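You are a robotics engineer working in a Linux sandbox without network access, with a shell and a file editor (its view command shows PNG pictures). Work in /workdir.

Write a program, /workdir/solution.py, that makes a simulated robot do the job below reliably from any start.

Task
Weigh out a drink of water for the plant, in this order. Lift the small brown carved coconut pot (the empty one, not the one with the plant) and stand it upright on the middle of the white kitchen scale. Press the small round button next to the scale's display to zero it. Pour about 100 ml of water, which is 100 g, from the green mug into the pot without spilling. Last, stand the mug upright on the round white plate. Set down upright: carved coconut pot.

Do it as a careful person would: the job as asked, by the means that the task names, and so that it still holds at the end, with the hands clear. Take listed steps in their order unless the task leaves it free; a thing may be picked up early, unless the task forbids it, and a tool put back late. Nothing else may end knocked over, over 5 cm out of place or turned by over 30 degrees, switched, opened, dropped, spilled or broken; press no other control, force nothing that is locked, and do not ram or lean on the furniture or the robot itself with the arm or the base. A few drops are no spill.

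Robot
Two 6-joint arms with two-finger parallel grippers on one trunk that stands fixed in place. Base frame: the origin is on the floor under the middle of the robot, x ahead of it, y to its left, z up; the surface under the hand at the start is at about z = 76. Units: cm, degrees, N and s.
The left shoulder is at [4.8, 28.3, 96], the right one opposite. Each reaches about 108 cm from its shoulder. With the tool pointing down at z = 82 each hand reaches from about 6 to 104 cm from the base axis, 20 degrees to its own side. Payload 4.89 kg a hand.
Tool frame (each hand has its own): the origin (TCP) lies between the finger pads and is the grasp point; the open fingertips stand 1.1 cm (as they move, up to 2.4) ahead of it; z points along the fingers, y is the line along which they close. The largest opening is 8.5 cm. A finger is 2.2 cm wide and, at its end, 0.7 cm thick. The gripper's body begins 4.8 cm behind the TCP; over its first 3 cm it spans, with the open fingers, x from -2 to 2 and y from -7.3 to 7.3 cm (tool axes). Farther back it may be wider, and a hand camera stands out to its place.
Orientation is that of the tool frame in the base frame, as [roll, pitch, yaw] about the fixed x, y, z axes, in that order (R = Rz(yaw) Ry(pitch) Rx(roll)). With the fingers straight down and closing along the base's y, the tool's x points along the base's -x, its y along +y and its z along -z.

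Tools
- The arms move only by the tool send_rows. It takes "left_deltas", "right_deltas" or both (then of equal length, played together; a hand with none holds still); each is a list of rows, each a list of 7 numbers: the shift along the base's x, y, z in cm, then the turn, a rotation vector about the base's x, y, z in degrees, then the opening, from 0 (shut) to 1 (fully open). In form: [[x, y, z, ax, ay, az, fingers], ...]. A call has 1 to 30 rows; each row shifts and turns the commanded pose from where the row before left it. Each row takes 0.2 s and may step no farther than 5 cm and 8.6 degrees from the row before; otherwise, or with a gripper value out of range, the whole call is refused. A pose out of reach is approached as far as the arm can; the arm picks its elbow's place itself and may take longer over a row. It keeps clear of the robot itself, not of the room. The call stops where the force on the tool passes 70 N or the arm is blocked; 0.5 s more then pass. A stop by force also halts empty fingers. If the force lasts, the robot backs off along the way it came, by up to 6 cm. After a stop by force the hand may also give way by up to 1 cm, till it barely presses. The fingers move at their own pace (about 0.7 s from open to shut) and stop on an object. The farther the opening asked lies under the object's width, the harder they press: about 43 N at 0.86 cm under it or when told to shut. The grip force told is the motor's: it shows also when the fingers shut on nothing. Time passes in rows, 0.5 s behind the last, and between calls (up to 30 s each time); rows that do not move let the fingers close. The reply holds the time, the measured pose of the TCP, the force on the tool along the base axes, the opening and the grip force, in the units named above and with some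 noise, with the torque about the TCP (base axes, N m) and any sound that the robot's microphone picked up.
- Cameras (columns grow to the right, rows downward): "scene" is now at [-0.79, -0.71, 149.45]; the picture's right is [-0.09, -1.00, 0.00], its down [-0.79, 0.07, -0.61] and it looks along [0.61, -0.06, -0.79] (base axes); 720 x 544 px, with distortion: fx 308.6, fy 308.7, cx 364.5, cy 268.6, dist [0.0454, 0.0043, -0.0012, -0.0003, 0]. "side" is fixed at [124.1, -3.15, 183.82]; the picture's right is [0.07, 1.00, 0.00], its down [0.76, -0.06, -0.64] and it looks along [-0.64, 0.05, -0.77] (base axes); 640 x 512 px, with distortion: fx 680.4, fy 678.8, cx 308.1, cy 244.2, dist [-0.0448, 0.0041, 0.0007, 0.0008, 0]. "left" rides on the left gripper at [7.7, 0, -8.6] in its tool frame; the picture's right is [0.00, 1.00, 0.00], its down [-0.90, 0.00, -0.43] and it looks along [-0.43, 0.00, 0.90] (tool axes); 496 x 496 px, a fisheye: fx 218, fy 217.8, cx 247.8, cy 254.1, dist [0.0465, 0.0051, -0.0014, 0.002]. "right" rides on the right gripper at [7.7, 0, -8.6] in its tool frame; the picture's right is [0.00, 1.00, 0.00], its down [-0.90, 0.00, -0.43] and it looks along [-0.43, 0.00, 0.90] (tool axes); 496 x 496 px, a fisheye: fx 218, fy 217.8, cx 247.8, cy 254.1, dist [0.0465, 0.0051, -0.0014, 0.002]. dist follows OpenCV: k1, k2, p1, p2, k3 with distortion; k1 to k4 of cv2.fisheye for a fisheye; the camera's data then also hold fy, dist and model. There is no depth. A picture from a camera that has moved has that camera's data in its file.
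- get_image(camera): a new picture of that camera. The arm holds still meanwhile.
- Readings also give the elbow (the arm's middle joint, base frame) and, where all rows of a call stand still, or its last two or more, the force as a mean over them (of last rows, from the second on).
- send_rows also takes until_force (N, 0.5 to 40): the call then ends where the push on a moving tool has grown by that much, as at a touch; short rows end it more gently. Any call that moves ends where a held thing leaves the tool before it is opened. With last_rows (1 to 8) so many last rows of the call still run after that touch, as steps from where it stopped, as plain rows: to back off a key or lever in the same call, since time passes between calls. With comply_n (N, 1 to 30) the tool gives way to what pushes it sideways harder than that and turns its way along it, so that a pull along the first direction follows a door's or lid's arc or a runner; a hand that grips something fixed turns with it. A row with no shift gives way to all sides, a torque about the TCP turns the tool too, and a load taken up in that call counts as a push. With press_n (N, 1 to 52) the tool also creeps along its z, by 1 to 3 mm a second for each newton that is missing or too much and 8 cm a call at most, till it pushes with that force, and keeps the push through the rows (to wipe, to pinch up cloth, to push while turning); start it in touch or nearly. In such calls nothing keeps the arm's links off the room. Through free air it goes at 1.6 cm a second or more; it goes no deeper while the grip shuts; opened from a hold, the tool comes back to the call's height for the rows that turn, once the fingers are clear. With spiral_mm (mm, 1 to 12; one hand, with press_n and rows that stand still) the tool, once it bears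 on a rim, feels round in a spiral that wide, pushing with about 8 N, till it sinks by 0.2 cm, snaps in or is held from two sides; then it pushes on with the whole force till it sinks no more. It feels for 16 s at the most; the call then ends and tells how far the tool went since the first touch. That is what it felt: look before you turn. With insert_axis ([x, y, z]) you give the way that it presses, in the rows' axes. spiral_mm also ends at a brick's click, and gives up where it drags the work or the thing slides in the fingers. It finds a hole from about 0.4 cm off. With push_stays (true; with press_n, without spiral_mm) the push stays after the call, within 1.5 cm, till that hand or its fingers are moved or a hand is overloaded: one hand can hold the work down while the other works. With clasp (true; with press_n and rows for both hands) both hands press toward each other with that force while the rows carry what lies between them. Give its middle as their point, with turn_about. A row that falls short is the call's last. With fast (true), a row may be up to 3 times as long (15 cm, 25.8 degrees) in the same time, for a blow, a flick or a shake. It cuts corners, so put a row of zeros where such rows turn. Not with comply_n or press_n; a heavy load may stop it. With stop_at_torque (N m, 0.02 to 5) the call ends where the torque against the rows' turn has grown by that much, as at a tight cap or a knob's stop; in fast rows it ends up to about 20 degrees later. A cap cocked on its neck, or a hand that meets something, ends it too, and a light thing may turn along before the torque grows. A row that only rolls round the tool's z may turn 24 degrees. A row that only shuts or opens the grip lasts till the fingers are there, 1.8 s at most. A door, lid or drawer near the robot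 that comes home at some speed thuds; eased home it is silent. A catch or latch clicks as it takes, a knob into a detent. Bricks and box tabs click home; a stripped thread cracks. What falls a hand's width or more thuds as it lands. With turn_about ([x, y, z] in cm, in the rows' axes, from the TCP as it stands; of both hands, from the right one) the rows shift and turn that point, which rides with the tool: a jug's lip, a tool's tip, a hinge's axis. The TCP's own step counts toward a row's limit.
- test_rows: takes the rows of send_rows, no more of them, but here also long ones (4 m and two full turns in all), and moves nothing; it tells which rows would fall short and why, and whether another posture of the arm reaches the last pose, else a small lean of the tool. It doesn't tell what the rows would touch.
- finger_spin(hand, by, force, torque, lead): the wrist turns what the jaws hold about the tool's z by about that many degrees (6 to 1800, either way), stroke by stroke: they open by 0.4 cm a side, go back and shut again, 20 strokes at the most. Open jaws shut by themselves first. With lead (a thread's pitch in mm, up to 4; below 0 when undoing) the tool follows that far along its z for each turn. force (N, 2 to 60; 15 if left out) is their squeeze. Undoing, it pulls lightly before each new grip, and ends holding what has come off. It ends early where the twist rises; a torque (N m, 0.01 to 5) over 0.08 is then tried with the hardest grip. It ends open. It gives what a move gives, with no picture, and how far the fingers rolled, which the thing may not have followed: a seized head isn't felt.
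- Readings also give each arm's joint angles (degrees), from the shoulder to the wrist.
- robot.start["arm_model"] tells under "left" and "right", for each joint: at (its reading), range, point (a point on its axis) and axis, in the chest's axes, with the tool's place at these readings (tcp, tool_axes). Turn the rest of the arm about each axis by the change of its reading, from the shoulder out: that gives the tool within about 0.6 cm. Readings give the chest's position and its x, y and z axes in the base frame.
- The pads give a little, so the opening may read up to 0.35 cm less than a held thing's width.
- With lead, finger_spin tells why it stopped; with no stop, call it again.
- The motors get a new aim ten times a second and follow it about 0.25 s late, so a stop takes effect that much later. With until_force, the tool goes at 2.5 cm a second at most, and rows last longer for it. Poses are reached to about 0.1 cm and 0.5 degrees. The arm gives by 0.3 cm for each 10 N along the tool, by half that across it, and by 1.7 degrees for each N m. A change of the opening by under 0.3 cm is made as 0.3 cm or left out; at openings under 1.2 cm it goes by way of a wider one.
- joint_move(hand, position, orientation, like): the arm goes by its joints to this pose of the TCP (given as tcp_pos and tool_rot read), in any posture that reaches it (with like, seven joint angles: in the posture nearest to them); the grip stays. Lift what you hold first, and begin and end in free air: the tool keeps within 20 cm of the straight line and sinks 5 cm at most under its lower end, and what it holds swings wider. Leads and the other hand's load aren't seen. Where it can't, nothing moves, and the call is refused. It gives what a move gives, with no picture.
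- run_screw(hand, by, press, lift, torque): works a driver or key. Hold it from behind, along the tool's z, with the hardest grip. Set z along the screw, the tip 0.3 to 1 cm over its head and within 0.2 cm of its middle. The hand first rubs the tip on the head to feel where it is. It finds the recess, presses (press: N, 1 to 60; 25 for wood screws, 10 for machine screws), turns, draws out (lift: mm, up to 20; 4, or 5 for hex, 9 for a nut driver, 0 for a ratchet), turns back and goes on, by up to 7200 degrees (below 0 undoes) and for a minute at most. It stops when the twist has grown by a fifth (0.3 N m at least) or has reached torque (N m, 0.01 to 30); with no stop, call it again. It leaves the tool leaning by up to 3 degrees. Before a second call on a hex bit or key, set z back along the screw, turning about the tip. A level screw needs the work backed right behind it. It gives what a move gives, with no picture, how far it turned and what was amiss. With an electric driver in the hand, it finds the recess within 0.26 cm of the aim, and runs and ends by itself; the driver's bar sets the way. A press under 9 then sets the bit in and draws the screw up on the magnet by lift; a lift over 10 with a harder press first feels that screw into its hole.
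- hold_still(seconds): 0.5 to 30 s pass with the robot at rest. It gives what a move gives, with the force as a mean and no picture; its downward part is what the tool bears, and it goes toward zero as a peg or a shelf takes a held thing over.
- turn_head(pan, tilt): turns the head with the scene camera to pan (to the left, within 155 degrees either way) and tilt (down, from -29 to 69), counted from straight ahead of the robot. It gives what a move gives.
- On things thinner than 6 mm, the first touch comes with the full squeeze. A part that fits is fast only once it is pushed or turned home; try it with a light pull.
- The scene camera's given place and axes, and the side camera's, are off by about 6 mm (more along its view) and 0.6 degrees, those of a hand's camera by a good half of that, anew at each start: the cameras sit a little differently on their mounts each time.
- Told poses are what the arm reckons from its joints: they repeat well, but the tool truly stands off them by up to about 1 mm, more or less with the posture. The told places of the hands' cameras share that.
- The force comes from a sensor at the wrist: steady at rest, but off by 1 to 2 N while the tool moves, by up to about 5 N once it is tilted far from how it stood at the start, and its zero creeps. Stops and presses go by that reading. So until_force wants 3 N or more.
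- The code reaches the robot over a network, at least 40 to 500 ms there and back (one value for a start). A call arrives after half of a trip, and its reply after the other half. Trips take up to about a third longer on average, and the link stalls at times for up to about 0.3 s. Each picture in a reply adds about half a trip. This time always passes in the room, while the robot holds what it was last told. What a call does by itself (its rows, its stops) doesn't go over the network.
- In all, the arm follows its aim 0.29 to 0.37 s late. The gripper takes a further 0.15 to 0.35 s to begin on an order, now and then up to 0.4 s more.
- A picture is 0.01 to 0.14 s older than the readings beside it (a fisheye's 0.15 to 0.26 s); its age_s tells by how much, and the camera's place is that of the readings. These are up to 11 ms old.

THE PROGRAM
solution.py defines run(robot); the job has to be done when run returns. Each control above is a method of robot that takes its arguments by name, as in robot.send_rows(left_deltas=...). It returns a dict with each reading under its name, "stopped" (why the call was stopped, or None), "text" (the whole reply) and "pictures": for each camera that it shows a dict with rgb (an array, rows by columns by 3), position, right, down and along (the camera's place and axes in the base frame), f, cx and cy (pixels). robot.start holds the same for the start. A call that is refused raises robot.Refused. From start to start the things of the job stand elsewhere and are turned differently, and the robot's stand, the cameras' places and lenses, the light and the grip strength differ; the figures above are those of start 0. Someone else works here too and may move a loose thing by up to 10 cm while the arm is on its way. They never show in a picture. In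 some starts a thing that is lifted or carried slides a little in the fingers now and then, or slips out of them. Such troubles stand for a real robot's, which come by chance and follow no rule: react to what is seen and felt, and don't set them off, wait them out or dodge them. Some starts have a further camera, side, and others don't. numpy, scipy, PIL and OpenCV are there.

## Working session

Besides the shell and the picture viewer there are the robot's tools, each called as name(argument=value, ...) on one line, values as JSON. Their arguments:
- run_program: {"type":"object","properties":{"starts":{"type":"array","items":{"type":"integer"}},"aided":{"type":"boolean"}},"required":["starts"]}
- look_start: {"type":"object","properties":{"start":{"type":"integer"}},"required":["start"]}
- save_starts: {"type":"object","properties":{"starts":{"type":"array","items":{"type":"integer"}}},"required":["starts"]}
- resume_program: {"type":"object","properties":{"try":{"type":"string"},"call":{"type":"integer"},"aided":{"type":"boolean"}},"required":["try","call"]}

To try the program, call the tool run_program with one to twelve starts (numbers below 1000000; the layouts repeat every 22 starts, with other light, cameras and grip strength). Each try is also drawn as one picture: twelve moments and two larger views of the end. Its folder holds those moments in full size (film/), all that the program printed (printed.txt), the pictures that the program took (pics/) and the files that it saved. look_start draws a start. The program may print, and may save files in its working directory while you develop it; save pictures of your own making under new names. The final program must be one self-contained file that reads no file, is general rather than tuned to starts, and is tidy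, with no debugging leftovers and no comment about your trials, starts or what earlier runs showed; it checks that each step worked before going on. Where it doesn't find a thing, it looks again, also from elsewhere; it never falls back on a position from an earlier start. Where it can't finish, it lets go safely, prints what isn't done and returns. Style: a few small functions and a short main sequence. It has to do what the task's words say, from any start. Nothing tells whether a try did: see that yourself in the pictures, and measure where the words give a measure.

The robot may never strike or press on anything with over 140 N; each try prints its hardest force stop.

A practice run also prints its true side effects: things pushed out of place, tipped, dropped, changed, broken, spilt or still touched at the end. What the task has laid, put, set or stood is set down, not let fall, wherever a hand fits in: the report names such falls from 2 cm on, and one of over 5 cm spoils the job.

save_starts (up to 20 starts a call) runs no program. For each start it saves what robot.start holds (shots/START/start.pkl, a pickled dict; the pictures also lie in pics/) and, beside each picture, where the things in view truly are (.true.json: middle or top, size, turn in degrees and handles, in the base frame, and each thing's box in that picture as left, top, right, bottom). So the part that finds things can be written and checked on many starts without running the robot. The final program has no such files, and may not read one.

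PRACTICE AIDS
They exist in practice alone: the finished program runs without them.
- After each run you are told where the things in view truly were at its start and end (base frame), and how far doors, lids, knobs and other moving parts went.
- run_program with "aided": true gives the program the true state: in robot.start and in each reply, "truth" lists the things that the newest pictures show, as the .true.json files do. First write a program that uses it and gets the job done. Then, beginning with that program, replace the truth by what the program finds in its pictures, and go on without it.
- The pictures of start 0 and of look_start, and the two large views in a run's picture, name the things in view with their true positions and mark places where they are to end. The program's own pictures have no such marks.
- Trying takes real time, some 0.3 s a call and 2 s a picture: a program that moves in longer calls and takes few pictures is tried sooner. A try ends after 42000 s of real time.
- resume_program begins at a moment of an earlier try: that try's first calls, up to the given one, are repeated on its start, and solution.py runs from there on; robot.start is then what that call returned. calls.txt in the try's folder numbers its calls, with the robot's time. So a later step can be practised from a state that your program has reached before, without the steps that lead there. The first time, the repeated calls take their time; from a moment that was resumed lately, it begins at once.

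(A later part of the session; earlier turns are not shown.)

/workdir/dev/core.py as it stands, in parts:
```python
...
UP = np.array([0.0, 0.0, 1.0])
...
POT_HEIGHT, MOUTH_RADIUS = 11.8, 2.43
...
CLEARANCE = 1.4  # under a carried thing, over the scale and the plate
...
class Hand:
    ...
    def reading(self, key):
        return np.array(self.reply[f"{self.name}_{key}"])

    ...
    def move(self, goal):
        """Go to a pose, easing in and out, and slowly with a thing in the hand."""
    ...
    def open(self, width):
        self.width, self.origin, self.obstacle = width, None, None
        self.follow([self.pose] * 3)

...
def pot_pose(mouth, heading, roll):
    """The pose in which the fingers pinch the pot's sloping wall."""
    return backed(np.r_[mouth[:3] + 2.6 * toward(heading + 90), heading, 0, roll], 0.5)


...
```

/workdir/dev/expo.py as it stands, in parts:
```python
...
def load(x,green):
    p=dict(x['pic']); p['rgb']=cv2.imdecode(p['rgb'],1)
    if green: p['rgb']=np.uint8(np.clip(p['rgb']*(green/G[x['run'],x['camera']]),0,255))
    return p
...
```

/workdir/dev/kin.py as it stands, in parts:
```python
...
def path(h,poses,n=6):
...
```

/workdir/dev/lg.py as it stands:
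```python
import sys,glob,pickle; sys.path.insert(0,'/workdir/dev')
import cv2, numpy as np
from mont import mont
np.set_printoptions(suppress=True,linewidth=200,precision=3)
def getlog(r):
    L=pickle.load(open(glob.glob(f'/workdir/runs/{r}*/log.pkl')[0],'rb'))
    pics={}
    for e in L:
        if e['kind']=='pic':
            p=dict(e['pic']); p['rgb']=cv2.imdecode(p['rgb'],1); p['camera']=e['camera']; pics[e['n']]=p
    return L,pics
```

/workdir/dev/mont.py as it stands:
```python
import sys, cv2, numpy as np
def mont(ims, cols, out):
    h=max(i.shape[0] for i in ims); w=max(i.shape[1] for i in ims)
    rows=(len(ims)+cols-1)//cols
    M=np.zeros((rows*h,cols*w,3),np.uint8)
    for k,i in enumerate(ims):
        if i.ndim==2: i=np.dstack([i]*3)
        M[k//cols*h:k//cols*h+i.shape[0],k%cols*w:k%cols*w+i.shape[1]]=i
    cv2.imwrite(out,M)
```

View /tmp/x162.png

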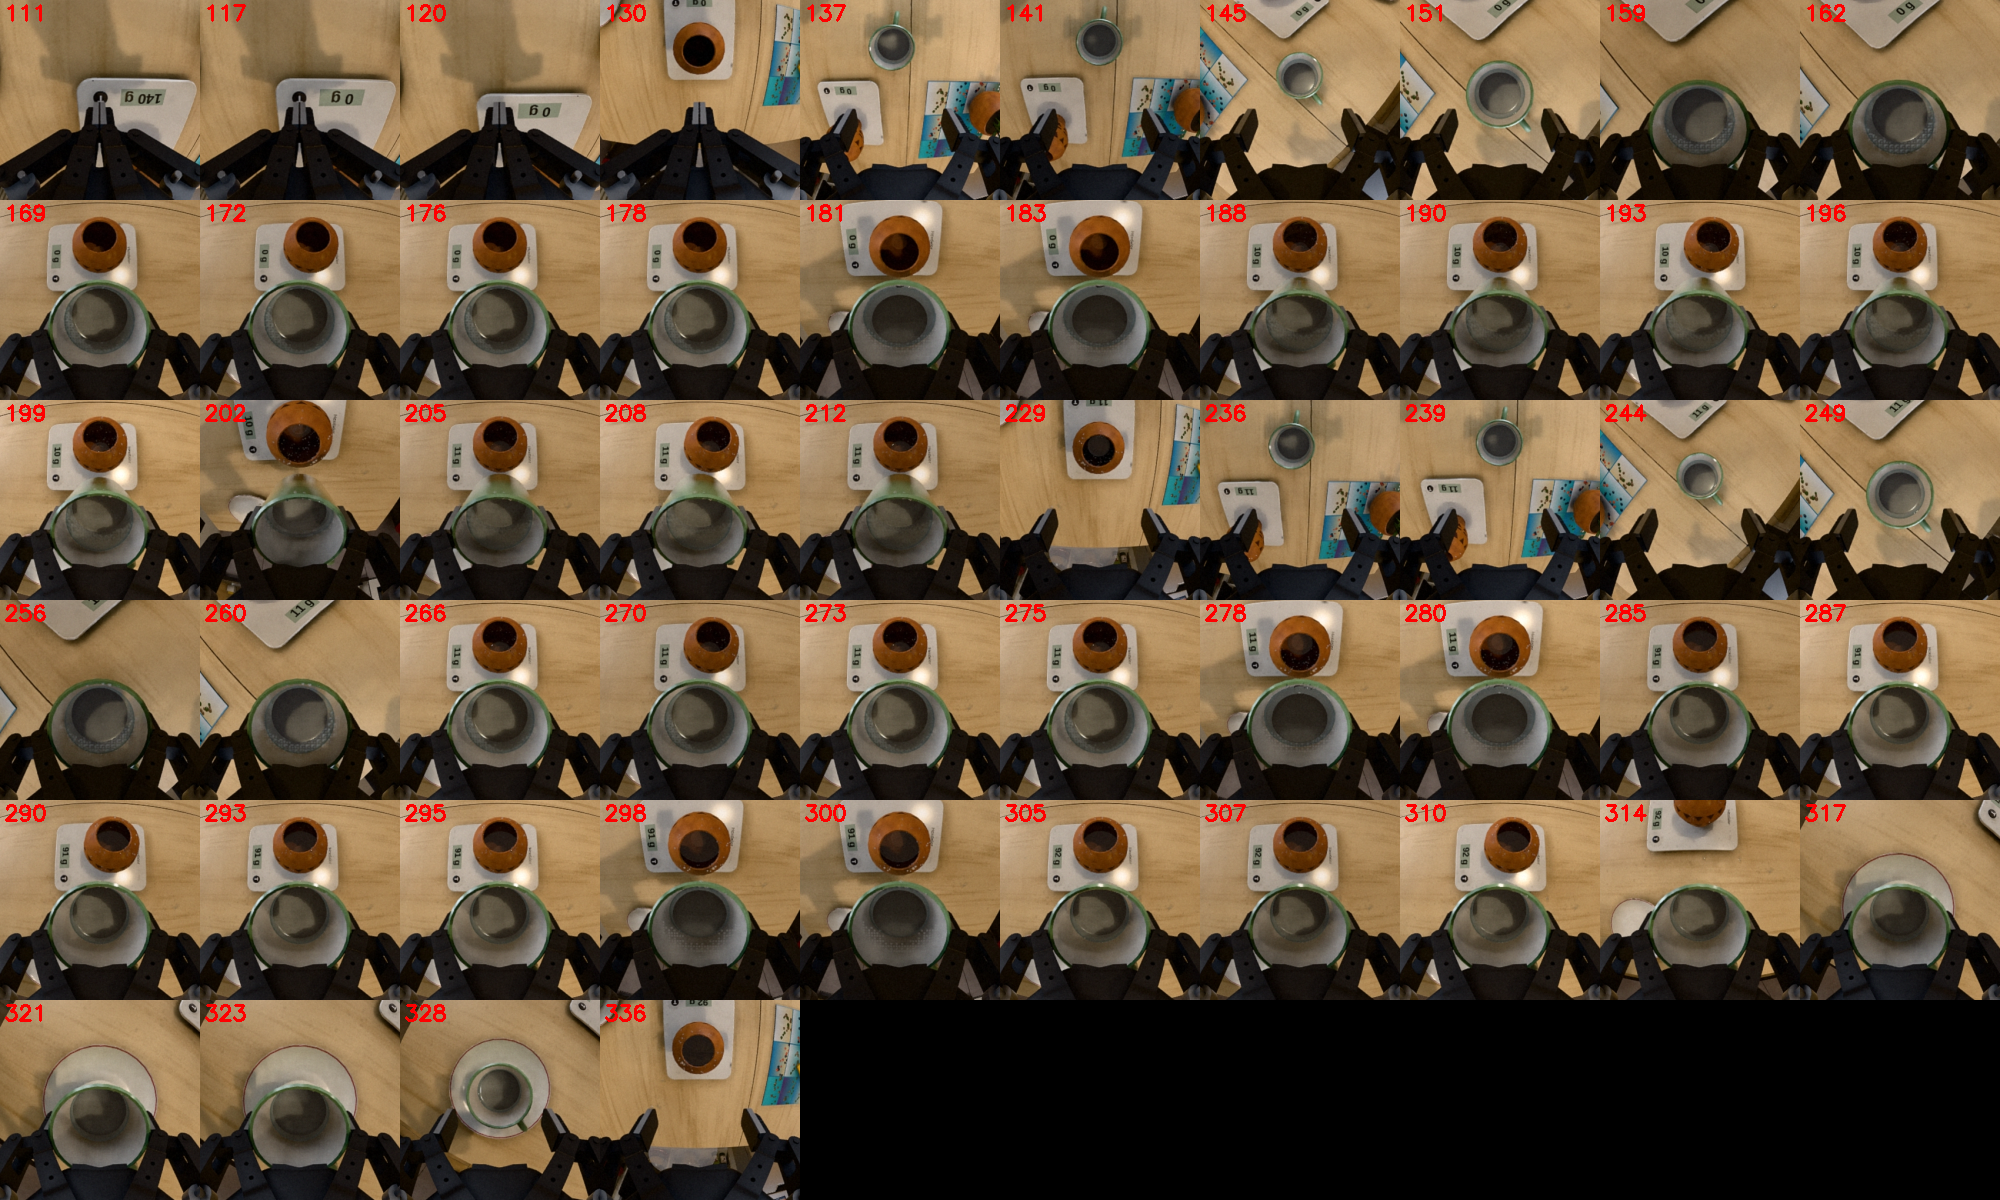

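View /tmp/x164.png

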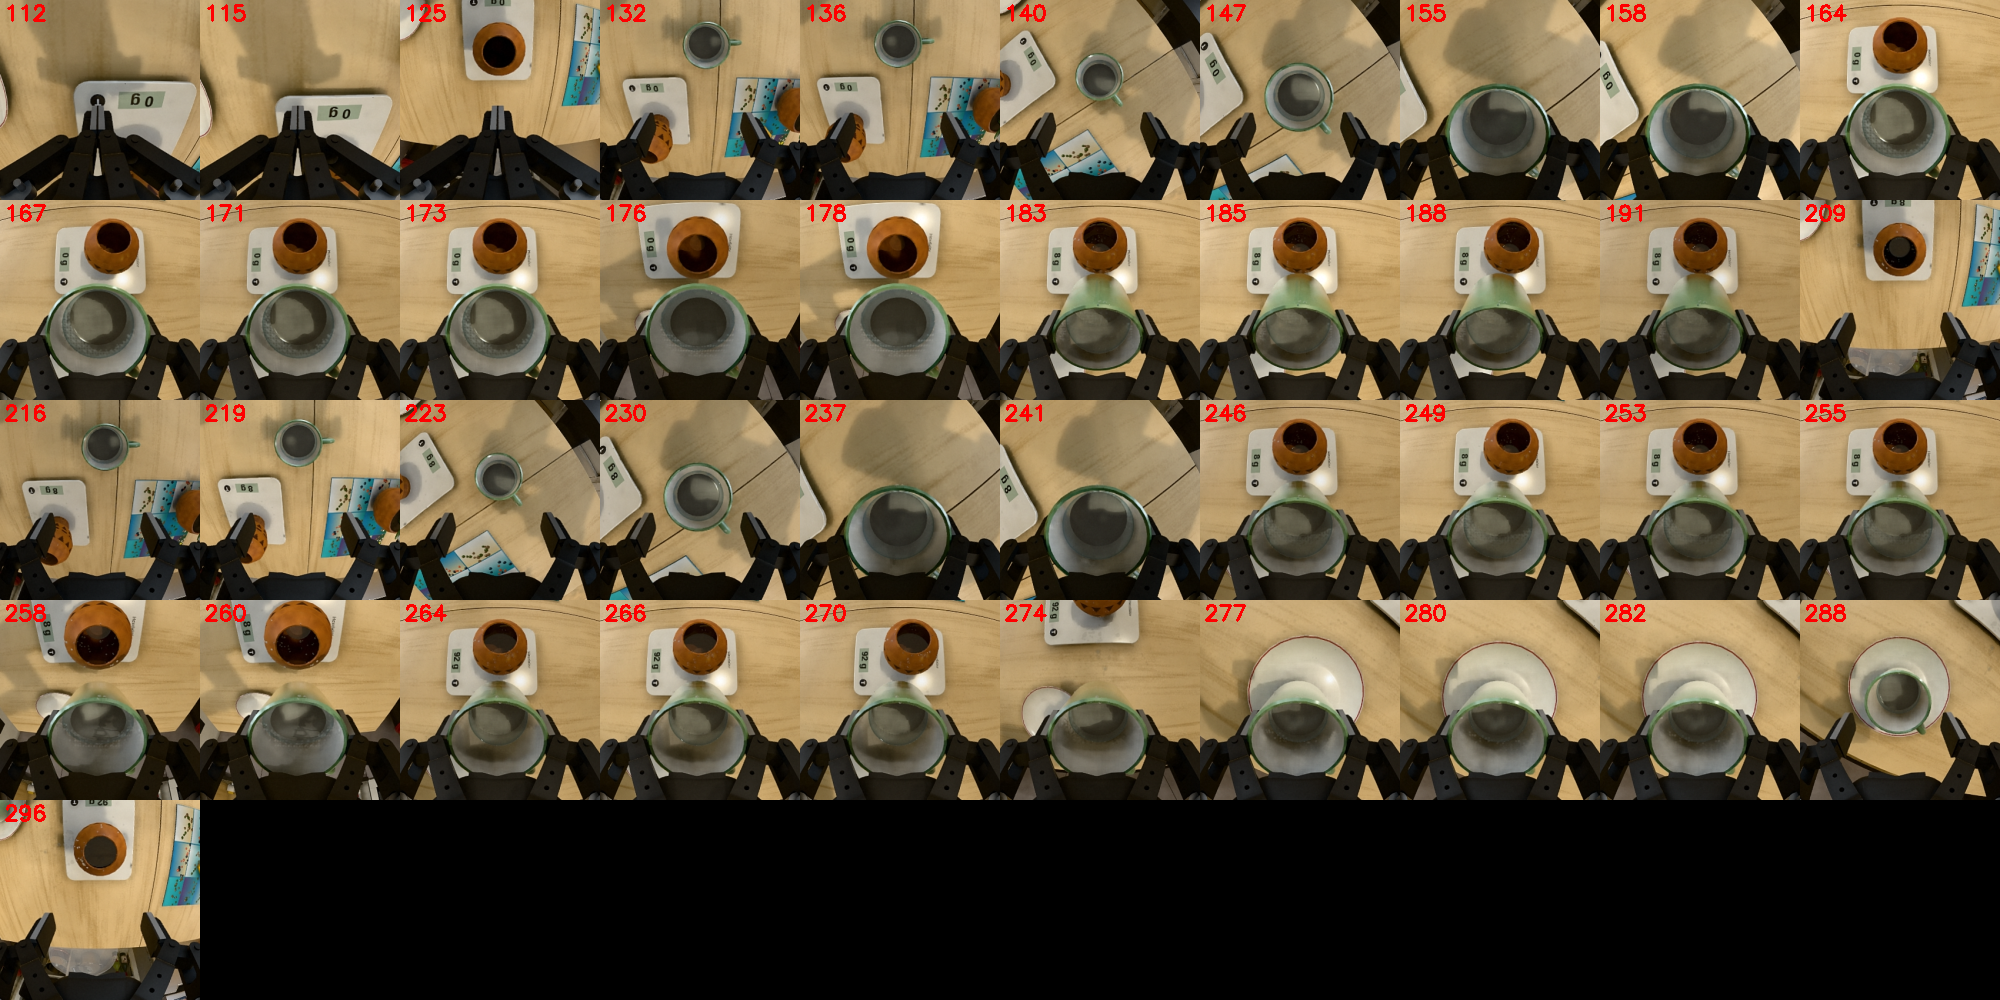

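```bash
cd /workdir; python3 - <<'E'
import sys,cv2
sys.path.insert(0,'dev')
from mont import mont
ims=[]
for n in ['084_left','090_left','101_right','113_right','119_scene','129_left','135_left','143_left','149_left','158_right']:
    im=cv2.imread(f'runs/034_start165/pics/{n}.png'); im=cv2.resize(im,(300,300),interpolation=cv2.INTER_AREA); cv2.putText(im,n,(4,20),0,0.7,(0,0,255),2); ims.append(im)
mont(ims,5,'/tmp/y165.png')
E
```

```text
(no output)
```

View /tmp/y165.png

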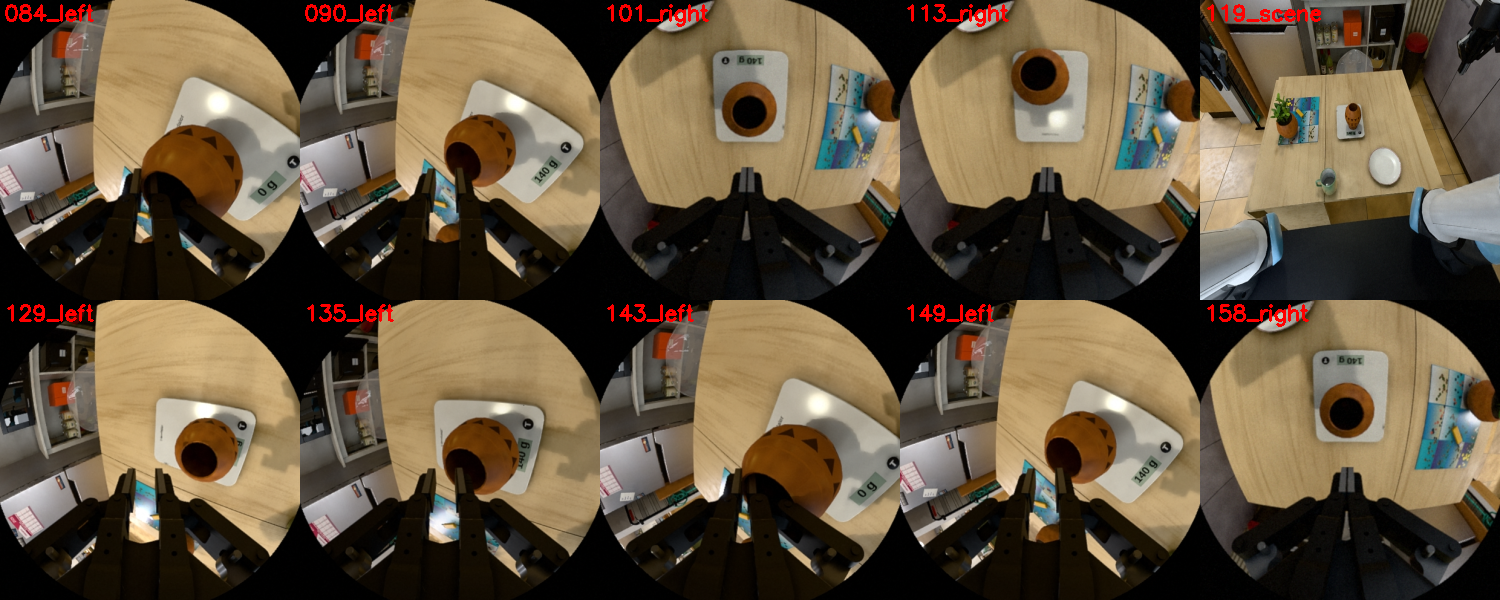

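```bash
cd /workdir; cat dev/drv6.py; echo ------; cat dev/drops.py; echo -----; cat dev/debug.py; ls runs | awk -F_ '{print $1}' | uniq -c | tr '\n' ' '
```

```text
DEPTH, ROLL, CROLL, OPEN, RR = 0.9, 27, 32, 2.3, 2.9
def things(robot):
    t = robot.get_image(camera="left")["truth"]; t = t["things"] if isinstance(t, dict) else t
    return {x["name"]: np.array(x.get("centre") or x.get("top")) for x in t}
def run(robot):
    np.set_printoptions(suppress=True, precision=2)
    hand, right = Hand(robot, "left"), Hand(robot, "right")
    right.travel(PARKED["right"])
    def pp(mouth, heading, roll): return backed(np.r_[mouth[:3] + RR * toward(heading + 90), heading, 0, roll], -DEPTH)
    def pot():
        return things(robot).get("carved coconut bowl")
    def offset():
        return orientation(hand.pose[3], 0, 0).inv().apply(pot() - hand.pose[:3])
    home = pot(); scale = things(robot)["kitchen scale pan"]; out = []
    hand.open(OPEN); hand.travel(raised(backed(pp(home + 5.9 * UP, 282, ROLL), 5.5), 3))
    for cycle in range(16):
        for _ in range(2):
            c = pot()
            hand.move(backed(pp(c + 5.9 * UP, 282, ROLL), 4.5 + DEPTH))
        if c[2] < 81.5: out.append('TIPPED'); break
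        left = hand.feel(pp(c + 5.9 * UP, 282, ROLL), 4)
        hand.take(0.2, 1.6, None)
        try:
            hand.move(pp(np.r_[c[:2], 91], 282, CROLL)); o = offset(); w = hand.reading("gripper_width")
            if cycle == 0: out.append(f'left {left:.2f} w {w} F {hand.reading("grasp_force")} off {o}')
            for goal in (scale, home):
                hand.move(pp(np.r_[goal[:2], 91], 282, CROLL)); o2 = offset(); w2 = hand.reading("gripper_width")
                if np.linalg.norm(o2 - o) > 0.17: out.append(f'c{cycle} d{o2 - o} w {w}>{w2}')
                o, w = o2, w2
            hand.put_down(2.8)
        except Failed as e:
            out.append(f'c{cycle} LOST {hand.reply["stopped"][-70:-40]} {hand.pose[:3]}'); hand.open(OPEN); hand.move(raised(hand.pose, 8)); robot.hold_still(seconds=2)
            c = pot()
            if c is None or c[2] < 81.5: out.append('TIPPED'); break
    print(cycle + 1, 'cycles;', '; '.join(out))
------
from lg import *
from core import *
ims=[]
for r in sys.argv[1:]:
    L,P=getlog(r); tips=[e for e in L if e['kind']=='tip']
    for t in tips:
        n=t['n']+1; lk=[e for e in L if e['kind']=='look' and e['n']==n][0]
        im=cv2.resize(P[n]['rgb'][90:290,165:365,::-1],(480,480),interpolation=cv2.INTER_CUBIC)
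        cv2.putText(im,f"{r} tilt {t['tilt']:.0f}",(2,14),0,.5,(0,255,255),1); ims.append(im)
        tr=lk['truth'].get('carved coconut bowl'); print(r,t['tilt'],t['hold'][0].round(2),round(t['hold'][1],1),None if tr is None else t['mouth']-tr['centre']-[0,0,5.9])
mont(ims,4,'m1.png')
-----


# ======================= debug wrappers (practice only)
import pickle as _pk, time as _tm, traceback as _tb
_LOG = []; _T = {}; _N = [0]; _run = run; _t0 = _tm.time(); _now = [0]
def _true(name):
    t = _T.get({'see_mouth': 'carved coconut bowl', 'see_mug': 'mug', 'see_plate': 'dessert plate', 'see_scale': 'kitchen scale pan'}[name])
    if t is None: return None
    if name == 'see_mouth': return np.array(t['centre']) + [0, 0, 5.9]
    if name == 'see_mug': return np.r_[np.array(t['centre']) - 1.5 * toward(t['yaw']) + [0, 0, 4.2], t['yaw'] % 360]
    if name == 'see_plate': return np.array(t['centre']) + [0, 0, 1]
    return np.r_[np.array(t['top']) - 1.8 * toward(t['yaw'] + 90), (t['yaw'] + 270) % 360 - 180]
_fit = fit; _share = [0]
def fit(*a, **k):
    r = _fit(*a, **k); _share[0] = r[1]; return r
def _wrap(name):
    f = globals()[name]
    def g(view, guess, *a):
        r = f(view, guess, *a); t = _true(name)
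        _LOG.append(dict(kind=name, n=_N[0], guess=guess, result=r, true=t, mount=getattr(view, '_mount', None), share=_share[0]))
        if r is None: print(f'[{_N[0]}] {name} NONE share {_share[0]:.2f} guess', np.round(guess, 1), 'true', t)
        elif apart(r, guess) > 2.3: print(f'[{_N[0]}] {name} far', np.round(guess, 1), np.round(r, 1))
        return r
    globals()[name] = g
for _n in ('see_mouth', 'see_mug', 'see_plate', 'see_scale'): _wrap(_n)
SEE.update(pot=see_mouth, plate=see_plate, mug=see_mug, scale=see_scale)
_rd = read_display
def read_display(view, scale):
    r = _rd(view, scale); _LOG.append(dict(kind='read', n=_N[0], scale=scale, result=r, mount=view._mount)); return r
_w = weigh
def weigh(hand, scale):
    k = len(_LOG)
    try: return _w(hand, scale)
    finally: print('weigh', [e['result'] for e in _LOG[k:] if e['kind'] == 'read'])
_sp = spot
def spot(view, name):
    r = _sp(view, name); _LOG.append(dict(kind='spot', n=_N[0], name=name, result=r))
    if r is None: print(f'[{_N[0]}] spot {name} NONE')
    return r
_tip = tip_mug
def tip_mug(hand, job, tilt):
    _tip(hand, job, tilt); _LOG.append(dict(kind='tip', n=_N[0], tilt=tilt, hold=hand.hold)); print(f'tip {tilt:.1f} -> {job.tilt:.1f} lean {hand.hold[1]:.1f}')
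_ch = see_hold
def see_hold(hand):
    old = hand.hold
    try: return _ch(hand)
    finally:
        _LOG.append(dict(kind='hold', n=_N[0], old=old, new=hand.hold, share=_share[0], pose=hand.pose, mount=hand.mount))
        if np.linalg.norm(old[0] - hand.hold[0]) > 0.25 or abs(old[1] - hand.hold[1]) > 2 or _share[0] < 0.65: print(f'[{_N[0]}] hold', old[0].round(2), round(old[1], 1), '->', hand.hold[0].round(2), round(hand.hold[1], 1), 'share', round(_share[0], 2))
def _step(name):
    f = globals()[name]
    def g(*a):
        try: return f(*a)
        except Exception as e: print(f'FAIL [{_N[0]}] t={_now[0]} {name}:', repr(e)[:300], [x.name for x in _tb.extract_tb(e.__traceback__)][2:]); raise
    g.__name__ = name; globals()[name] = g
for _n in ('calibrate', 'stand_pot_on_scale', 'zero_scale', 'pour_and_stand_mug_on_plate', 'check_pot'): _step(_n)
_look = Hand.look
def _look2(self):
    v = _look(self); v._mount = self.mount.copy()
    _LOG.append(dict(kind='look', n=_N[0], hand=self.name, pose=self.pose, mount=self.mount.copy(), force=self.reading('contact_force'), width=self.reading('gripper_width'), truth=dict(_T), caller=[f.name for f in _tb.extract_stack()[-4:-1]]))
    return v
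Hand.look = _look2
_feel = Hand.feel
def _feel2(self, goal, force):
    r = _feel(self, goal, force); _LOG.append(dict(kind='feel', n=_N[0], left=r, force=force, caller=_tb.extract_stack()[-2].name, pose=self.pose, F=self.reading('contact_force'), width=self.reading('gripper_width'))); return r
Hand.feel = _feel2
class _Spy:
    def __init__(s, r): s._r = r; s.start = r.start; s.Refused = r.Refused
    def __getattr__(s, k):
        f = getattr(s._r, k)
        def g(**a):
            r = f(**a); _now[0] = r.get('time', _now[0])
            if k == 'get_image':
                _N[0] += 1
                p = dict(r['pictures'][a['camera']]); p['rgb'] = cv2.imencode('.png', p['rgb'])[1]
                _LOG.append(dict(kind='pic', n=_N[0], camera=a['camera'], pic=p))
            else: _LOG.append(dict(kind='call', n=_N[0], call=k, args=a, text=r['text']))
            t = r.get('truth')
            if t: _T.update({x['name']: x for x in (t['things'] if isinstance(t, dict) else t)})
            heard = [l for l in r['text'].split('\n') if 'heard' in l and l != 'heard: click']
            if k != 'test_rows' and (r.get('stopped') and 'as was asked' not in r['stopped'] or heard): print('!', k, r.get('time'), (r.get('stopped') or '')[:200], heard)
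            return r
        return g
def run(robot):
    np.set_printoptions(suppress=True, linewidth=200)
    try:
        spy = _Spy(robot); _run(spy); spy.get_image(camera='scene')
    finally:
        _pk.dump(_LOG, open('log.pkl', 'wb')); print('real', round(_tm.time() - _t0), 'robot', _now[0])
      1 003       1 004       1 005       1 006       1 007       1 008       1 009       1 010       1 011       6 012       4 013       4 014      10 015       1 016       1 017       4 018       1 019      12 020       1 021       1 022       1 023       1 024       1 025       4 026       4 027      12 028      12 029       4 030       3 031       3 032      12 033      12 034 
```

```bash
cd /workdir; f=$(ls shots/*/pics/*scene*.true.json | head -1); python3 -c "
import json,sys
d=json.load(open('$f'))
for t in (d if isinstance(d,list) else d.get('things',d)): print(t)
"; ls shots | tr '\n' ' '; ls runs/034_start163/film
```

```text
{'name': 'carved coconut bowl', 'centre': [63.8, 15.2, 82.3], 'size': [10.0, 10.0, 11.8], 'yaw': 180.0, 'tilt': 0, 'foot_top_z': [76.4, 88.2], 'box': [268, 219, 304, 261]}
{'name': 'kitchen scale pan', 'top': [66.8, -10.0, 77.8], 'size': [14.6, 14.0], 'yaw': -90.0}
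{'name': 'kitchen scale tare button', 'centre': [56.4, -15.5, 77.9], 'handles': [[56.4, -15.5, 78.1]], 'moves': 'slides', 'axis': [0.0, 0.0, -1.0], 'now': -0.0, 'shut_open': [0.0, 0.2], 'box': [390, 261, 396, 266]}
{'name': 'mug', 'centre': [47.9, 7.9, 80.3], 'size': [10.5, 7.5, 8.5], 'yaw': 69.0, 'tilt': 0, 'foot_top_z': [76.0, 84.5], 'box': [293, 268, 332, 308]}
{'name': 'dessert plate', 'centre': [36.0, -12.2, 77.0], 'size': [18.0, 17.1, 2.1], 'yaw': 26.0, 'tilt': 0, 'foot_top_z': [76.0, 78.1], 'box': [357, 297, 427, 361]}
{'name': 'jade plant', 'centre': [61.0, 27.5, 85.4], 'size': [12.0, 12.0, 18.0], 'yaw': 180.0, 'tilt': 0, 'foot_top_z': [76.4, 94.4], 'box': [210, 201, 265, 272]}
{'name': 'kitchen scale', 'centre': [65.0, -10.0, 76.9], 'size': [17.0, 22.0, 1.8], 'yaw': -90.0, 'tilt': 0, 'foot_top_z': [76.0, 77.8], 'box': [343, 220, 403, 273]}
0 1 10 11 12 13 14 15 16 17 18 19 2 20 21 22 23 24 25 26 27 28 29 3 30 31 32 33 34 35 36 37 38 39 4 5 6 7 8 9 00_0s.png
01_23s.png
02_44s.png
03_74s.png
04_90s.png
05_118s.png
06_130s.png
07_141s.png
08_153s.png
09_174s.png
10_187s.png
11_203s.png
```

```bash
cd /workdir; cat > dev/drv7.py <<'E'

def things(robot, cam="left"):
    t = robot.get_image(camera=cam)["truth"]; t = t["things"] if isinstance(t, dict) else t
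    return {x["name"]: x for x in t}
def run(robot):
    np.set_printoptions(suppress=True, precision=2)
    hand = Hand(robot, "left"); hand.origin = hand.pose
    T = things(robot); print(hand.pose, hand.reading("gripper_width"), hand.reading("grasp_force"), hand.reading("contact_force"))
    print(T["carved coconut bowl"]); pan = np.array(T["kitchen scale pan"]["top"]); print(pan)
    goal = pot_pose(pan + (POT_HEIGHT + CLEARANCE) * UP, 290, 40)
    try:
        hand.move(goal)
    except Failed as e:
        print(e)
    print(hand.reply["text"][:900])
    for k in range(8):
        r = robot.get_image(camera="side"); t = r["truth"]; t = t["things"] if isinstance(t, dict) else t
        p = [x for x in t if x["name"] == "carved coconut bowl"]
        print(r.get("time"), p and (p[0]["centre"], p[0]["tilt"]))
E
cat dev/core.py dev/drv7.py > solution.py
```

```text
(no output)
```

resume_program(try="034_start163", call=66, aided=true)

```text
start 163: the program ran to its end; ended at 107 s after 10 calls; force stops 0; side effects: coconut lantern tipped; picture: runs/035_start163/film.png
truly, at the start (base frame, cm): carved coconut bowl middle [63.8, 20.2, 82.3], turned -180.0 degrees; kitchen scale pan top [66.8, -5.0, 77.8], turned -90.0 degrees; kitchen scale tare button middle [56.4, -10.5, 77.9], slid to -0.0 (shut 0.0, open 0.2); mug middle [42.8, 8.7, 80.3], turned -9.0 degrees; dessert plate middle [53.7, -24.8, 77.0], turned -177.0 degrees; jade plant middle [61.0, 32.5, 85.4], turned -180.0 degrees; kitchen scale middle [65.0, -5.0, 76.9], turned -90.0 degrees
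truly, at the end (base frame, cm): carved coconut bowl middle [81.1, 9.7, 80.2], turned -125.0 degrees; kitchen scale pan top [66.8, -5.0, 77.8], turned -90.0 degrees; kitchen scale tare button middle [56.4, -10.5, 77.9], slid to -0.0 (shut 0.0, open 0.2); mug middle [42.8, 8.7, 80.3], turned -9.0 degrees; dessert plate middle [53.7, -24.8, 77.0], turned -177.0 degrees; kitchen scale middle [65.0, -5.0, 76.9], turned -90.0 degrees; glass table mat middle [70.0, 27.3, 76.2], turned -180.0 degrees; lighter middle [73.6, 28.5, 76.9], turned -138.0 degrees; jade plant middle [61.0, 32.5, 85.4], turned -180.0 degrees
truly, parts that move: kitchen scale tare button slides from 0 (shut) to 2 (open) mm: -0 at the start, -0 to -0 on the way, -0 at the end
[ 65.85  20.67  91.42 286.6    0.4   39.9 ] 0.54 34.3 [-0.9 -0.1 -1.2]
{'name': 'carved coconut bowl', 'centre': [64.0, 20.1, 85.2], 'size': [10.0, 10.0, 11.8], 'yaw': 180.0, 'tilt': 2, 'foot_top_z': [79.0, 91.3]}
[66.8 -5.  77.8]
the left hand was stopped on its way
time: 104.8
left_tcp_pos: [67.4, 7.88, 91.46]
left_tool_rot: [-139.8, 0.3, -71.7]
left_contact_force: [-1.1, -0.2, -0.1]
left_moment: [0.0, -0.12, 0.0]
left_gripper_width: 0.0
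left_grasp_force: 29.1
left_joint angles: [27.3, 32.0, 0.0, 101.9, 164.3, 117.7, 127.9]
left_elbow: [25.68, 31.11, 132.12]
right_tcp_pos: [46.0, -45.95, 115.92]
right_tool_rot: [-180.0, 0.0, -179.9]
right_contact_force: [-0.7, 0.1, 0.0]
right_moment: [-0.01, -0.11, 0.0]
right_gripper_width: 8.53
right_grasp_force: 0.0
right_joint angles: [-25.1, -15.2, 0.0, 100.7, 85.4, 90.0, -25.2]
right_elbow: [-3.8, -36.61, 137.01]
left joints allow a turn about the tool's z of: [300.0, -40.0]
chest position: [-0.0, -0.01, 96.02]
chest axes: [[1.0, 0.0, -0.0001], [0.0, 1.0, 0.0], [0.0001, 0.0, 1.0]]
head pan, tilt: [-5.0, 54.9]
stopped in row 10 (left hand): the held thing left the tool; the commanded pose is now the measured on
None ([81.1, 10.3, 80.5], 73)
None ([81.0, 10.3, 80.4], 73)
None ([81.0, 9.6, 80.3], 74)
None ([81.0, 9.7, 80.2], 75)
None ([81.1, 9.7, 80.2], 76)
None ([81.1, 9.7, 80.2], 76)
None ([81.1, 9.7, 80.2], 76)
None ([81.1, 9.7, 80.2], 76)
```

```bash
cd /workdir; cat > dev/drv7.py <<'E'

def pot(r):
    t = r["truth"]; t = t["things"] if isinstance(t, dict) else t
    p = [x for x in t if x["name"] == "carved coconut bowl"]
    return p and (p[0]["centre"], p[0]["tilt"], p[0]["yaw"])
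def run(robot):
    np.set_printoptions(suppress=True, precision=2)
    hand = Hand(robot, "left"); hand.origin = hand.pose
    last = None
    for k in range(40):
        r = robot.get_image(camera="side"); p = pot(r)
        if p != last: print(k, r.get("time"), p)
        last = p
    r = robot.hold_still(seconds=0.5); print(r["time"], r["left_gripper_width"])
E
cat dev/core.py dev/drv7.py > solution.py
```

```text
(no output)
```

resume_program(try="034_start163", call=66, aided=true)

```text
start 163: the program ran to its end; ended at 112 s after 41 calls; force stops 0; side effects: coconut lantern is still touched; picture: runs/036_start163/film.png
truly, at the start (base frame, cm): carved coconut bowl middle [63.8, 20.2, 82.3], turned -180.0 degrees; kitchen scale pan top [66.8, -5.0, 77.8], turned -90.0 degrees; kitchen scale tare button middle [56.4, -10.5, 77.9], slid to -0.0 (shut 0.0, open 0.2); mug middle [42.8, 8.7, 80.3], turned -9.0 degrees; dessert plate middle [53.7, -24.8, 77.0], turned -177.0 degrees; jade plant middle [61.0, 32.5, 85.4], turned -180.0 degrees; kitchen scale middle [65.0, -5.0, 76.9], turned -90.0 degrees
truly, at the end (base frame, cm): carved coconut bowl middle [63.9, 20.1, 85.2], turned 180.0 degrees; kitchen scale pan top [66.8, -5.0, 77.8], turned -90.0 degrees; kitchen scale tare button middle [56.4, -10.5, 77.9], slid to -0.0 (shut 0.0, open 0.2); mug middle [42.8, 8.7, 80.3], turned -9.0 degrees; dessert plate middle [53.7, -24.8, 77.0], turned -177.0 degrees; jade plant middle [61.0, 32.5, 85.4], turned -180.0 degrees; glass table mat middle [70.0, 27.3, 76.2], turned -180.0 degrees; lighter middle [73.6, 28.5, 76.9], turned -138.0 degrees; kitchen scale middle [65.0, -5.0, 76.9], turned -90.0 degrees
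truly, parts that move: kitchen scale tare button slides from 0 (shut) to 2 (open) mm: -0 at the start, -0 to -0 on the way, -0 at the end
0 None ([64.0, 20.1, 85.2], 2, 180.0)
1 None ([63.9, 20.1, 85.2], 2, 180.0)
112.3 0.54
```

```bash
cd /workdir; cp dev/core.py solution.py; cat dev/exp_pot.py | head -80; for r in 003 004 005 006 007 008; do echo "== $r"; tail -n 12 runs/${r}_*/printed.txt | cut -c1-200; done
```

```text
import numpy as np, cv2, pickle
from scipy.spatial.transform import Rotation as Rot

def unit(a): return np.array([np.cos(np.radians(a)), np.sin(np.radians(a)), 0.0])
def tool(heading, lean=0.0):
    """camera side (tool x) toward heading; fingers lean toward heading by lean"""
    return Rot.from_euler('z', heading, degrees=True)*Rot.from_euler('y', -lean, degrees=True)*Rot.from_euler('x',180,degrees=True)
class Arm:
    def __init__(s, robot, name):
        s.robot, s.name = robot, name
        s.last = robot.start
        s.opening = 1.0 if s.last[name+'_grasp_force']<5 else 0.0
    @property
    def pos(s): return np.array(s.last[s.name+'_tcp_pos'])
    @property
    def rot(s): return Rot.from_euler('xyz', s.last[s.name+'_tool_rot'], degrees=True)
    @property
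    def force(s): return np.array(s.last[s.name+'_contact_force'])
    def send(s, rows, **kw):
        for i in range(0,len(rows),30):
            s.last = s.robot.send_rows(**{s.name+'_deltas':[list(map(float,r)) for r in rows[i:i+30]]}, **kw)
            if s.last['stopped']:
                print('STOPPED', s.last['stopped']); break
        return s.last
    def move(s, pos=None, rot=None, step=4.0, turn=8.0, **kw):
        d = np.zeros(3) if pos is None else np.array(pos)-s.pos
        r = np.zeros(3) if rot is None else (rot*s.rot.inv()).as_rotvec(degrees=True)
        n = max(1,int(np.ceil(max(np.linalg.norm(d)/step, np.linalg.norm(r)/turn))))
        return s.send([[*(d/n),*(r/n),s.opening]]*n, **kw)
    def grip(s, w, n=1):
        s.opening = w/8.5
        return s.send([[0]*6+[s.opening]]*n)
    def show(s, tag=''):
        n=s.name; l=s.last
        print(tag, 't',l['time'], l[n+'_tcp_pos'], l[n+'_tool_rot'], 'F',l[n+'_contact_force'], 'M',l[n+'_moment'], 'w',l[n+'_gripper_width'], l[n+'_grasp_force'], l[n+'_joint angles'])
def truth(r):
    t=r['truth']
    if isinstance(t,dict): t=t['things']
    return {x['name']:x for x in t}
def run(robot):
    T=truth(robot.start)
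    def look(c):
        r=robot.get_image(camera=c); t=truth(r); T.update(t)
        print('  pic',c,[(n[:6],t[n]['centre'],t[n].get('yaw'),t[n].get('tilt')) for n in ('carved coconut bowl','mug') if n in t])
    L,R=Arm(robot,'left'),Arm(robot,'right')
    R.move([48,-40,112])
    pot=np.array(T['carved coconut bowl']['centre']); pan=np.array(T['kitchen scale pan']['top'])
    mouth=pot+[0,0,5.9]
    g=Rot.from_euler('y',-35,degrees=True)*tool(-90)
    z=g.apply([0,0,1])
    L.grip(2.2)
    tcp=mouth+[2.5,0,0]
    L.move(tcp-8*z+[0,0,4],g); look('left')
    for d in (6,4,2,0):
        L.move(tcp-4.5*z+[0,0,d],g); L.show('near'); look('left')
        pot=np.array(T['carved coconut bowl']['centre']); mouth=pot+[0,0,5.9]; tcp=mouth+[2.5,0,0]
    L.move(tcp-4.5*z,g); look('left')
    L.move(tcp,g,step=.5,until_force=6); L.show('in'); look('left')
    L.grip(0,3); L.show('shut'); look('left'); look('side')
    L.move(tcp+[0,0,3],step=.5); L.show('lift'); look('left')
    goal=tcp+pan-(pot-[0,0,5.9])
    L.move(goal+[0,0,1.5],step=2); L.show('over'); look('left'); look('side')
    L.move(goal-[0,0,1],step=.2,until_force=4); L.show('down'); look('left')
    L.grip(2.2,3); L.show('open')
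    L.move(L.pos-5*z,step=1); L.move(L.pos+[0,0,5]); look('left')
    L.move([50,25,112],tool(180))
    b=np.array(T['kitchen scale tare button']['handles'][0])
    R.grip(0)
    R.move(b+[0,0,20],tool(180)); R.move(b+[0,0,4]); R.show('above'); look('right'); look('side')
    R.move(b+[0,0,1],step=.2,until_force=8,); R.show('press'); 
    R.move(b+[0,0,5]); look('right')
    R.move(b+[-5,0,20]); look('right')
== 003
head pan, tilt: [-5.2, 52.3] dict_keys(['stopped', 'text', 'time', 'left_tcp_pos', 'left_tool_rot', 'left_contact_force', 'left_moment', 'left_gripper_width', 'left_grasp_force', 'left_joint angles', 
taken dict_keys(['stopped', 'text', 'taken', 'truth', 'pictures'])
 t 3.8 [71.53, 15.21, 95.98] [180.0, -0.1, -179.7] F [0.3, 0.1, 0.1] M [-0.03, 0.02, 0.04] w 8.51 0.2 [11.3, 31.6, 0.0, 76.3, 107.7, 90.0, 11.6]
 t 5.8 [55.54, 6.57, 95.97] [179.9, 0.3, 179.9] F [0.8, 0.2, 0.3] M [-0.02, 0.11, 0.01] w 8.51 0.0 [23.0, 18.7, 0.0, 95.6, 114.5, 90.2, 22.8]
 t 6.9 [55.06, 6.49, 90.98] [179.9, 0.1, 179.8] F [0.5, 0.3, 0.3] M [-0.04, 0.05, 0.02] w 8.51 0.1 [23.2, 21.5, 0.0, 99.8, 121.4, 90.1, 23.0]
 t 13.8 [66.04, -9.92, 91.96] [-180.0, -0.1, 179.9] F [0.1, -0.1, 0.2] M [0.01, -0.01, 0.0] w 8.51 0.2 [16.8, 30.0, 0.0, 85.1, 115.0, 90.0, 16.8]
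 t 15.4 [59.91, -12.09, 83.0] [-180.0, 0.1, 179.9] F [0.5, 0.0, 0.0] M [-0.01, 0.04, 0.0] w 8.51 0.0 [16.5, 29.2, 0.0, 102.2, 131.4, 90.0, 16.5]
 t 17.4 [63.87, -9.93, 99.96] [-180.0, 0.0, 179.9] F [0.0, 0.1, -0.5] M [-0.02, -0.02, -0.02] w 8.51 0.1 [17.3, 23.7, 0.0, 82.2, 105.9, 90.0, 17.4]
 t 20.6 [63.75, -2.06, 99.99] [179.7, -30.1, 90.5] F [0.3, 0.0, 0.3] M [-0.02, 0.03, -0.01] w 8.51 0.1 [13.7, 23.2, 0.0, 90.0, 121.1, 60.9, 105.2]
 t 22.5 [63.77, 4.07, 86.05] [-179.7, -74.7, 89.7] F [0.4, -0.2, 0.8] M [-0.1, 0.03, 0.02] w 8.51 0.1 [9.0, 52.1, 0.0, 99.9, 181.6, 17.6, 120.9]
 t 24.1 [63.81, -5.06, 85.99] [179.5, -75.3, 90.3] F [0.3, 0.0, 0.5] M [-0.07, 0.04, -0.02] w 8.51 0.0 [0.2, 44.0, 0.0, 108.3, 153.4, 14.7, 91.1]
 t 25.9 [47.53, -5.03, 83.95] [-179.4, -75.0, 89.7] F [0.6, -0.4, 0.6] M [-0.07, 0.04, 0.03] w 8.51 0.0 [0.3, 38.9, 0.0, 133.7, 172.8, 15.0, 90.3]
== 004
right_gripper_width: 0.0
right_grasp_force: 32.5
right_joint angles: [14.1, 27.0, 0.0, 111.4, 138.4, 90.0, 14.2]
right_elbow: [24.6, -36.59, 133.9]
right joints allow a turn about the tool's z of: [160.0, -190.0]
chest position: [-0.0, -0.02, 95.99]
chest axes: [[1.0, 0.0, 0.0], [0.0, 1.0, 0.0], [0.0, 0.0, 1.0]]
head pan, tilt: [-5.2, 52.3]
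heard: click
stopped in row 13 (right hand): the force on the tool changed by as much as was asked; the commanded pose now lies on the row's line, as far along as the tool got
  pic right [('carved', [70.0, 15.6, 82.3], 178.0, 0), ('mug', [47.9, 7.9, 80.3], 69.0, 0)]
  pic right [('carved', [70.0, 15.6, 82.3], 178.0, 0), ('mug', [47.9, 7.9, 80.3], 69.0, 0)]
== 005
STOPPED stopped in row 8 (left hand): the force on the tool changed by as much as was asked; the commanded pose now lies on the row's line, as far along as the tool got
down t 26.7 [69.27, -9.96, 90.04] [-145.0, 0.0, -89.6] F [0.3, 1.1, 0.7] M [-0.15, 0.01, -0.14] w 0.76 43.1 [35.8, 43.6, 0.0, 80.4, 153.4, 109.8, 120.9]
  pic left [('carved', [66.9, -9.9, 83.9], 179.0, 5), ('mug', [47.9, 7.9, 80.3], 69.0, 0)]
open t 28.7 [69.27, -9.96, 90.02] [-145.0, 0.0, -89.6] F [0.6, 1.0, -0.1] M [-0.11, 0.1, -0.13] w 2.16 0.2 [35.8, 43.6, 0.0, 80.4, 153.4, 109.8, 120.9]
  pic left [('carved', [66.7, -10.0, 83.7], 180.0, 0), ('mug', [47.9, 7.9, 80.3], 69.0, 0)]
above t 41.3 [56.43, -15.48, 82.09] [-180.0, 0.0, 179.9] F [-0.1, 0.2, 0.3] M [-0.03, -0.06, -0.01] w 0.0 34.4 [14.1, 25.2, 0.0, 110.6, 135.8, 90.0, 14.2]
  pic right [('carved', [66.7, -10.0, 83.7], 180.0, 0), ('mug', [47.9, 7.9, 80.3], 69.0, 0)]
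  pic side [('carved', [66.7, -10.0, 83.7], 180.0, 0), ('mug', [47.9, 7.9, 80.3], 69.0, 0)]
STOPPED stopped in row 13 (right hand): the force on the tool changed by as much as was asked; the commanded pose now lies on the row's line, as far along as the tool got
press t 45.0 [56.43, -15.49, 80.32] [-180.0, 0.0, 179.9] F [-0.4, -0.3, 3.3] M [0.02, -0.05, -0.01] w 0.0 33.0 [14.1, 27.1, 0.0, 111.3, 138.4, 90.0, 14.2]
  pic right [('carved', [66.7, -10.0, 83.7], 180.0, 0), ('mug', [47.9, 7.9, 80.3], 69.0, 0)]
  pic right [('carved', [66.7, -10.0, 83.7], 180.0, 0), ('mug', [47.9, 7.9, 80.3], 69.0, 0)]
== 006
64 t 110.2 [69.07, -14.16, 93.46] [-179.7, 39.2, 120.2] F [0.2, -2.1, -4.0] M [0.23, -0.01, 0.1] w 7.36 42.3 [25.4, 34.1, 0.0, 86.0, 123.7, 129.1, 84.0]
  pic right [('mug', [70.7, -15.4, 94.0], -6.0, 64)]
66 t 111.8 [69.09, -14.08, 93.46] [179.9, 40.7, 119.9] F [0.4, -2.1, -4.1] M [0.2, 0.01, 0.08] w 7.36 41.8 [25.8, 34.4, 0.0, 86.1, 124.2, 130.5, 84.5]
  pic right [('mug', [70.7, -15.4, 94.1], -5.0, 66)]
68 t 113.6 [69.07, -14.03, 93.54] [179.9, 43.1, 120.3] F [0.2, -2.4, -4.0] M [0.22, -0.05, 0.12] w 7.36 42.1 [26.5, 34.8, 0.0, 86.4, 125.0, 132.9, 84.6]
  pic right [('mug', [70.6, -15.3, 94.2], -2.0, 68)]
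70 t 115.2 [68.99, -13.96, 93.68] [-179.8, 45.2, 120.1] F [0.4, -2.2, -3.8] M [0.21, 0.0, 0.09] w 7.36 42.5 [27.1, 35.3, 0.0, 86.1, 124.1, 135.2, 86.0]
  pic right [('mug', [70.5, -15.2, 94.4], 0.0, 70)]
  pic side [('mug', [70.5, -15.2, 94.4], 0.0, 70)]
  pic right [('mug', [70.5, -15.2, 94.4], 0.0, 70)]
  pic right [('mug', [73.2, -19.8, 90.2], -30.0, 0)]
  pic side [('mug', [73.2, -19.7, 90.2], -30.0, 0)]
== 007
  pic right [('mug', [47.9, 7.8, 83.4], 69.0, 0)]
beside t 71.8 [71.88, -19.08, 91.78] [179.8, -24.9, 119.9] F [-0.6, 0.4, -4.3] M [-0.06, -0.1, -0.02] w 7.31 42.7 [0.5, 35.8, 0.0, 76.0, 99.1, 68.3, 58.3]
  pic right [('mug', [73.2, -19.8, 90.3], -30.0, 0)]
watch t 79.6 [51.96, -1.9, 88.04] [-179.2, -55.1, -55.8] F [1.4, -0.3, 2.6] M [0.25, 0.27, -0.19] w 8.51 0.1 [21.1, 33.5, 0.0, 128.2, 211.7, 62.9, 158.5]
30 t 82.4 [69.39, -14.56, 94.03] [179.8, 5.2, 119.7] F [0.3, -0.7, -4.7] M [0.14, 0.03, 0.0] w 7.31 42.9 [14.0, 30.0, 0.0, 82.5, 114.0, 94.9, 74.2]
  pic right [('mug', [70.9, -15.8, 93.4], -26.0, 30)]
  pic left [('mug', [70.9, -15.8, 93.4], -26.0, 30)]
  pic side [('mug', [70.9, -15.8, 93.4], -26.0, 30)]
  pic side [('mug', [70.6, -15.2, 94.3], -1.0, 69)]
  pic right [('mug', [70.6, -15.2, 94.3], -1.0, 69)]
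  pic right [('mug', [73.1, -19.7, 90.4], -29.0, 0)]
  pic side [('mug', [73.1, -19.7, 90.4], -29.0, 0)]
== 008
  pic right [('mug', [47.9, 7.9, 80.3], 69.0, 0)]
  pic right [('mug', [47.9, 7.9, 80.3], 69.0, 0)]
in t 57.5 [47.36, 6.54, 81.93] [-180.0, -24.7, -141.0] F [-0.8, 0.5, -0.5] M [-0.07, -0.12, 0.07] w 8.51 0.1 [37.7, 43.1, 0.0, 75.7, 94.2, 90.5, -1.3]
shut t 59.4 [47.36, 6.53, 81.94] [-180.0, -24.6, -141.0] F [0.1, 0.3, -0.2] M [0.03, -0.09, 0.02] w 7.36 42.7 [37.6, 43.1, 0.0, 75.7, 94.2, 90.6, -1.2]
lift t 61.4 [47.36, 6.47, 84.8] [-179.6, -25.0, -141.1] F [-0.9, 0.2, -5.3] M [-0.1, -0.12, 0.07] w 7.36 42.4 [37.7, 41.5, 0.0, 74.1, 90.5, 90.9, -1.1]
[ 4.40377734e+00 -7.09075440e-16 -9.25605283e-01]
beside t 71.3 [66.7, -20.11, 93.63] [-179.9, -25.1, 89.8] F [0.0, -0.1, -3.9] M [-0.03, -0.02, -0.04] w 7.36 42.7 [-1.7, 22.6, 0.0, 97.3, 119.1, 64.9, 88.3]
watch t 82.0 [52.02, -9.94, 84.98] [179.9, -54.8, 0.4] F [0.3, 1.0, 0.9] M [-0.12, 0.1, -0.25] w 8.51 0.1 [50.0, 44.6, 0.0, 105.6, 192.6, 128.9, -145.3]
30 t 84.9 [66.73, -13.92, 95.88] [179.8, 5.3, 90.3] F [0.1, -1.1, -4.7] M [0.2, 0.0, 0.0] w 7.36 42.6 [15.2, 27.5, 0.0, 82.6, 109.0, 95.2, 104.9]
  pic right [('mug', [67.5, -15.9, 95.1], -56.0, 30)]
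  pic left [('mug', [67.5, -15.9, 95.1], -56.0, 30)]
```

```bash
cd /workdir; python3 - <<'E'
import sys,cv2,glob
sys.path.insert(0,'dev')
from mont import mont
ims=[]
for f,box in [('runs/035_start163/pics/'+sorted(x.split('/')[-1] for x in glob.glob('runs/035_start163/pics/*side.png'))[-1],None),('runs/036_start163/pics/'+sorted(x.split('/')[-1] for x in glob.glob('runs/036_start163/pics/*side.png'))[-1],None)]:
    im=cv2.imread(f); print(f,im.shape); ims.append(cv2.resize(im[120:400,200:520],(800,700),interpolation=cv2.INTER_CUBIC))
mont(ims,2,'/tmp/z.png')
E
```

```text
runs/035_start163/pics/094_side.png (512, 640, 3)
runs/036_start163/pics/125_side.png (512, 640, 3)
```

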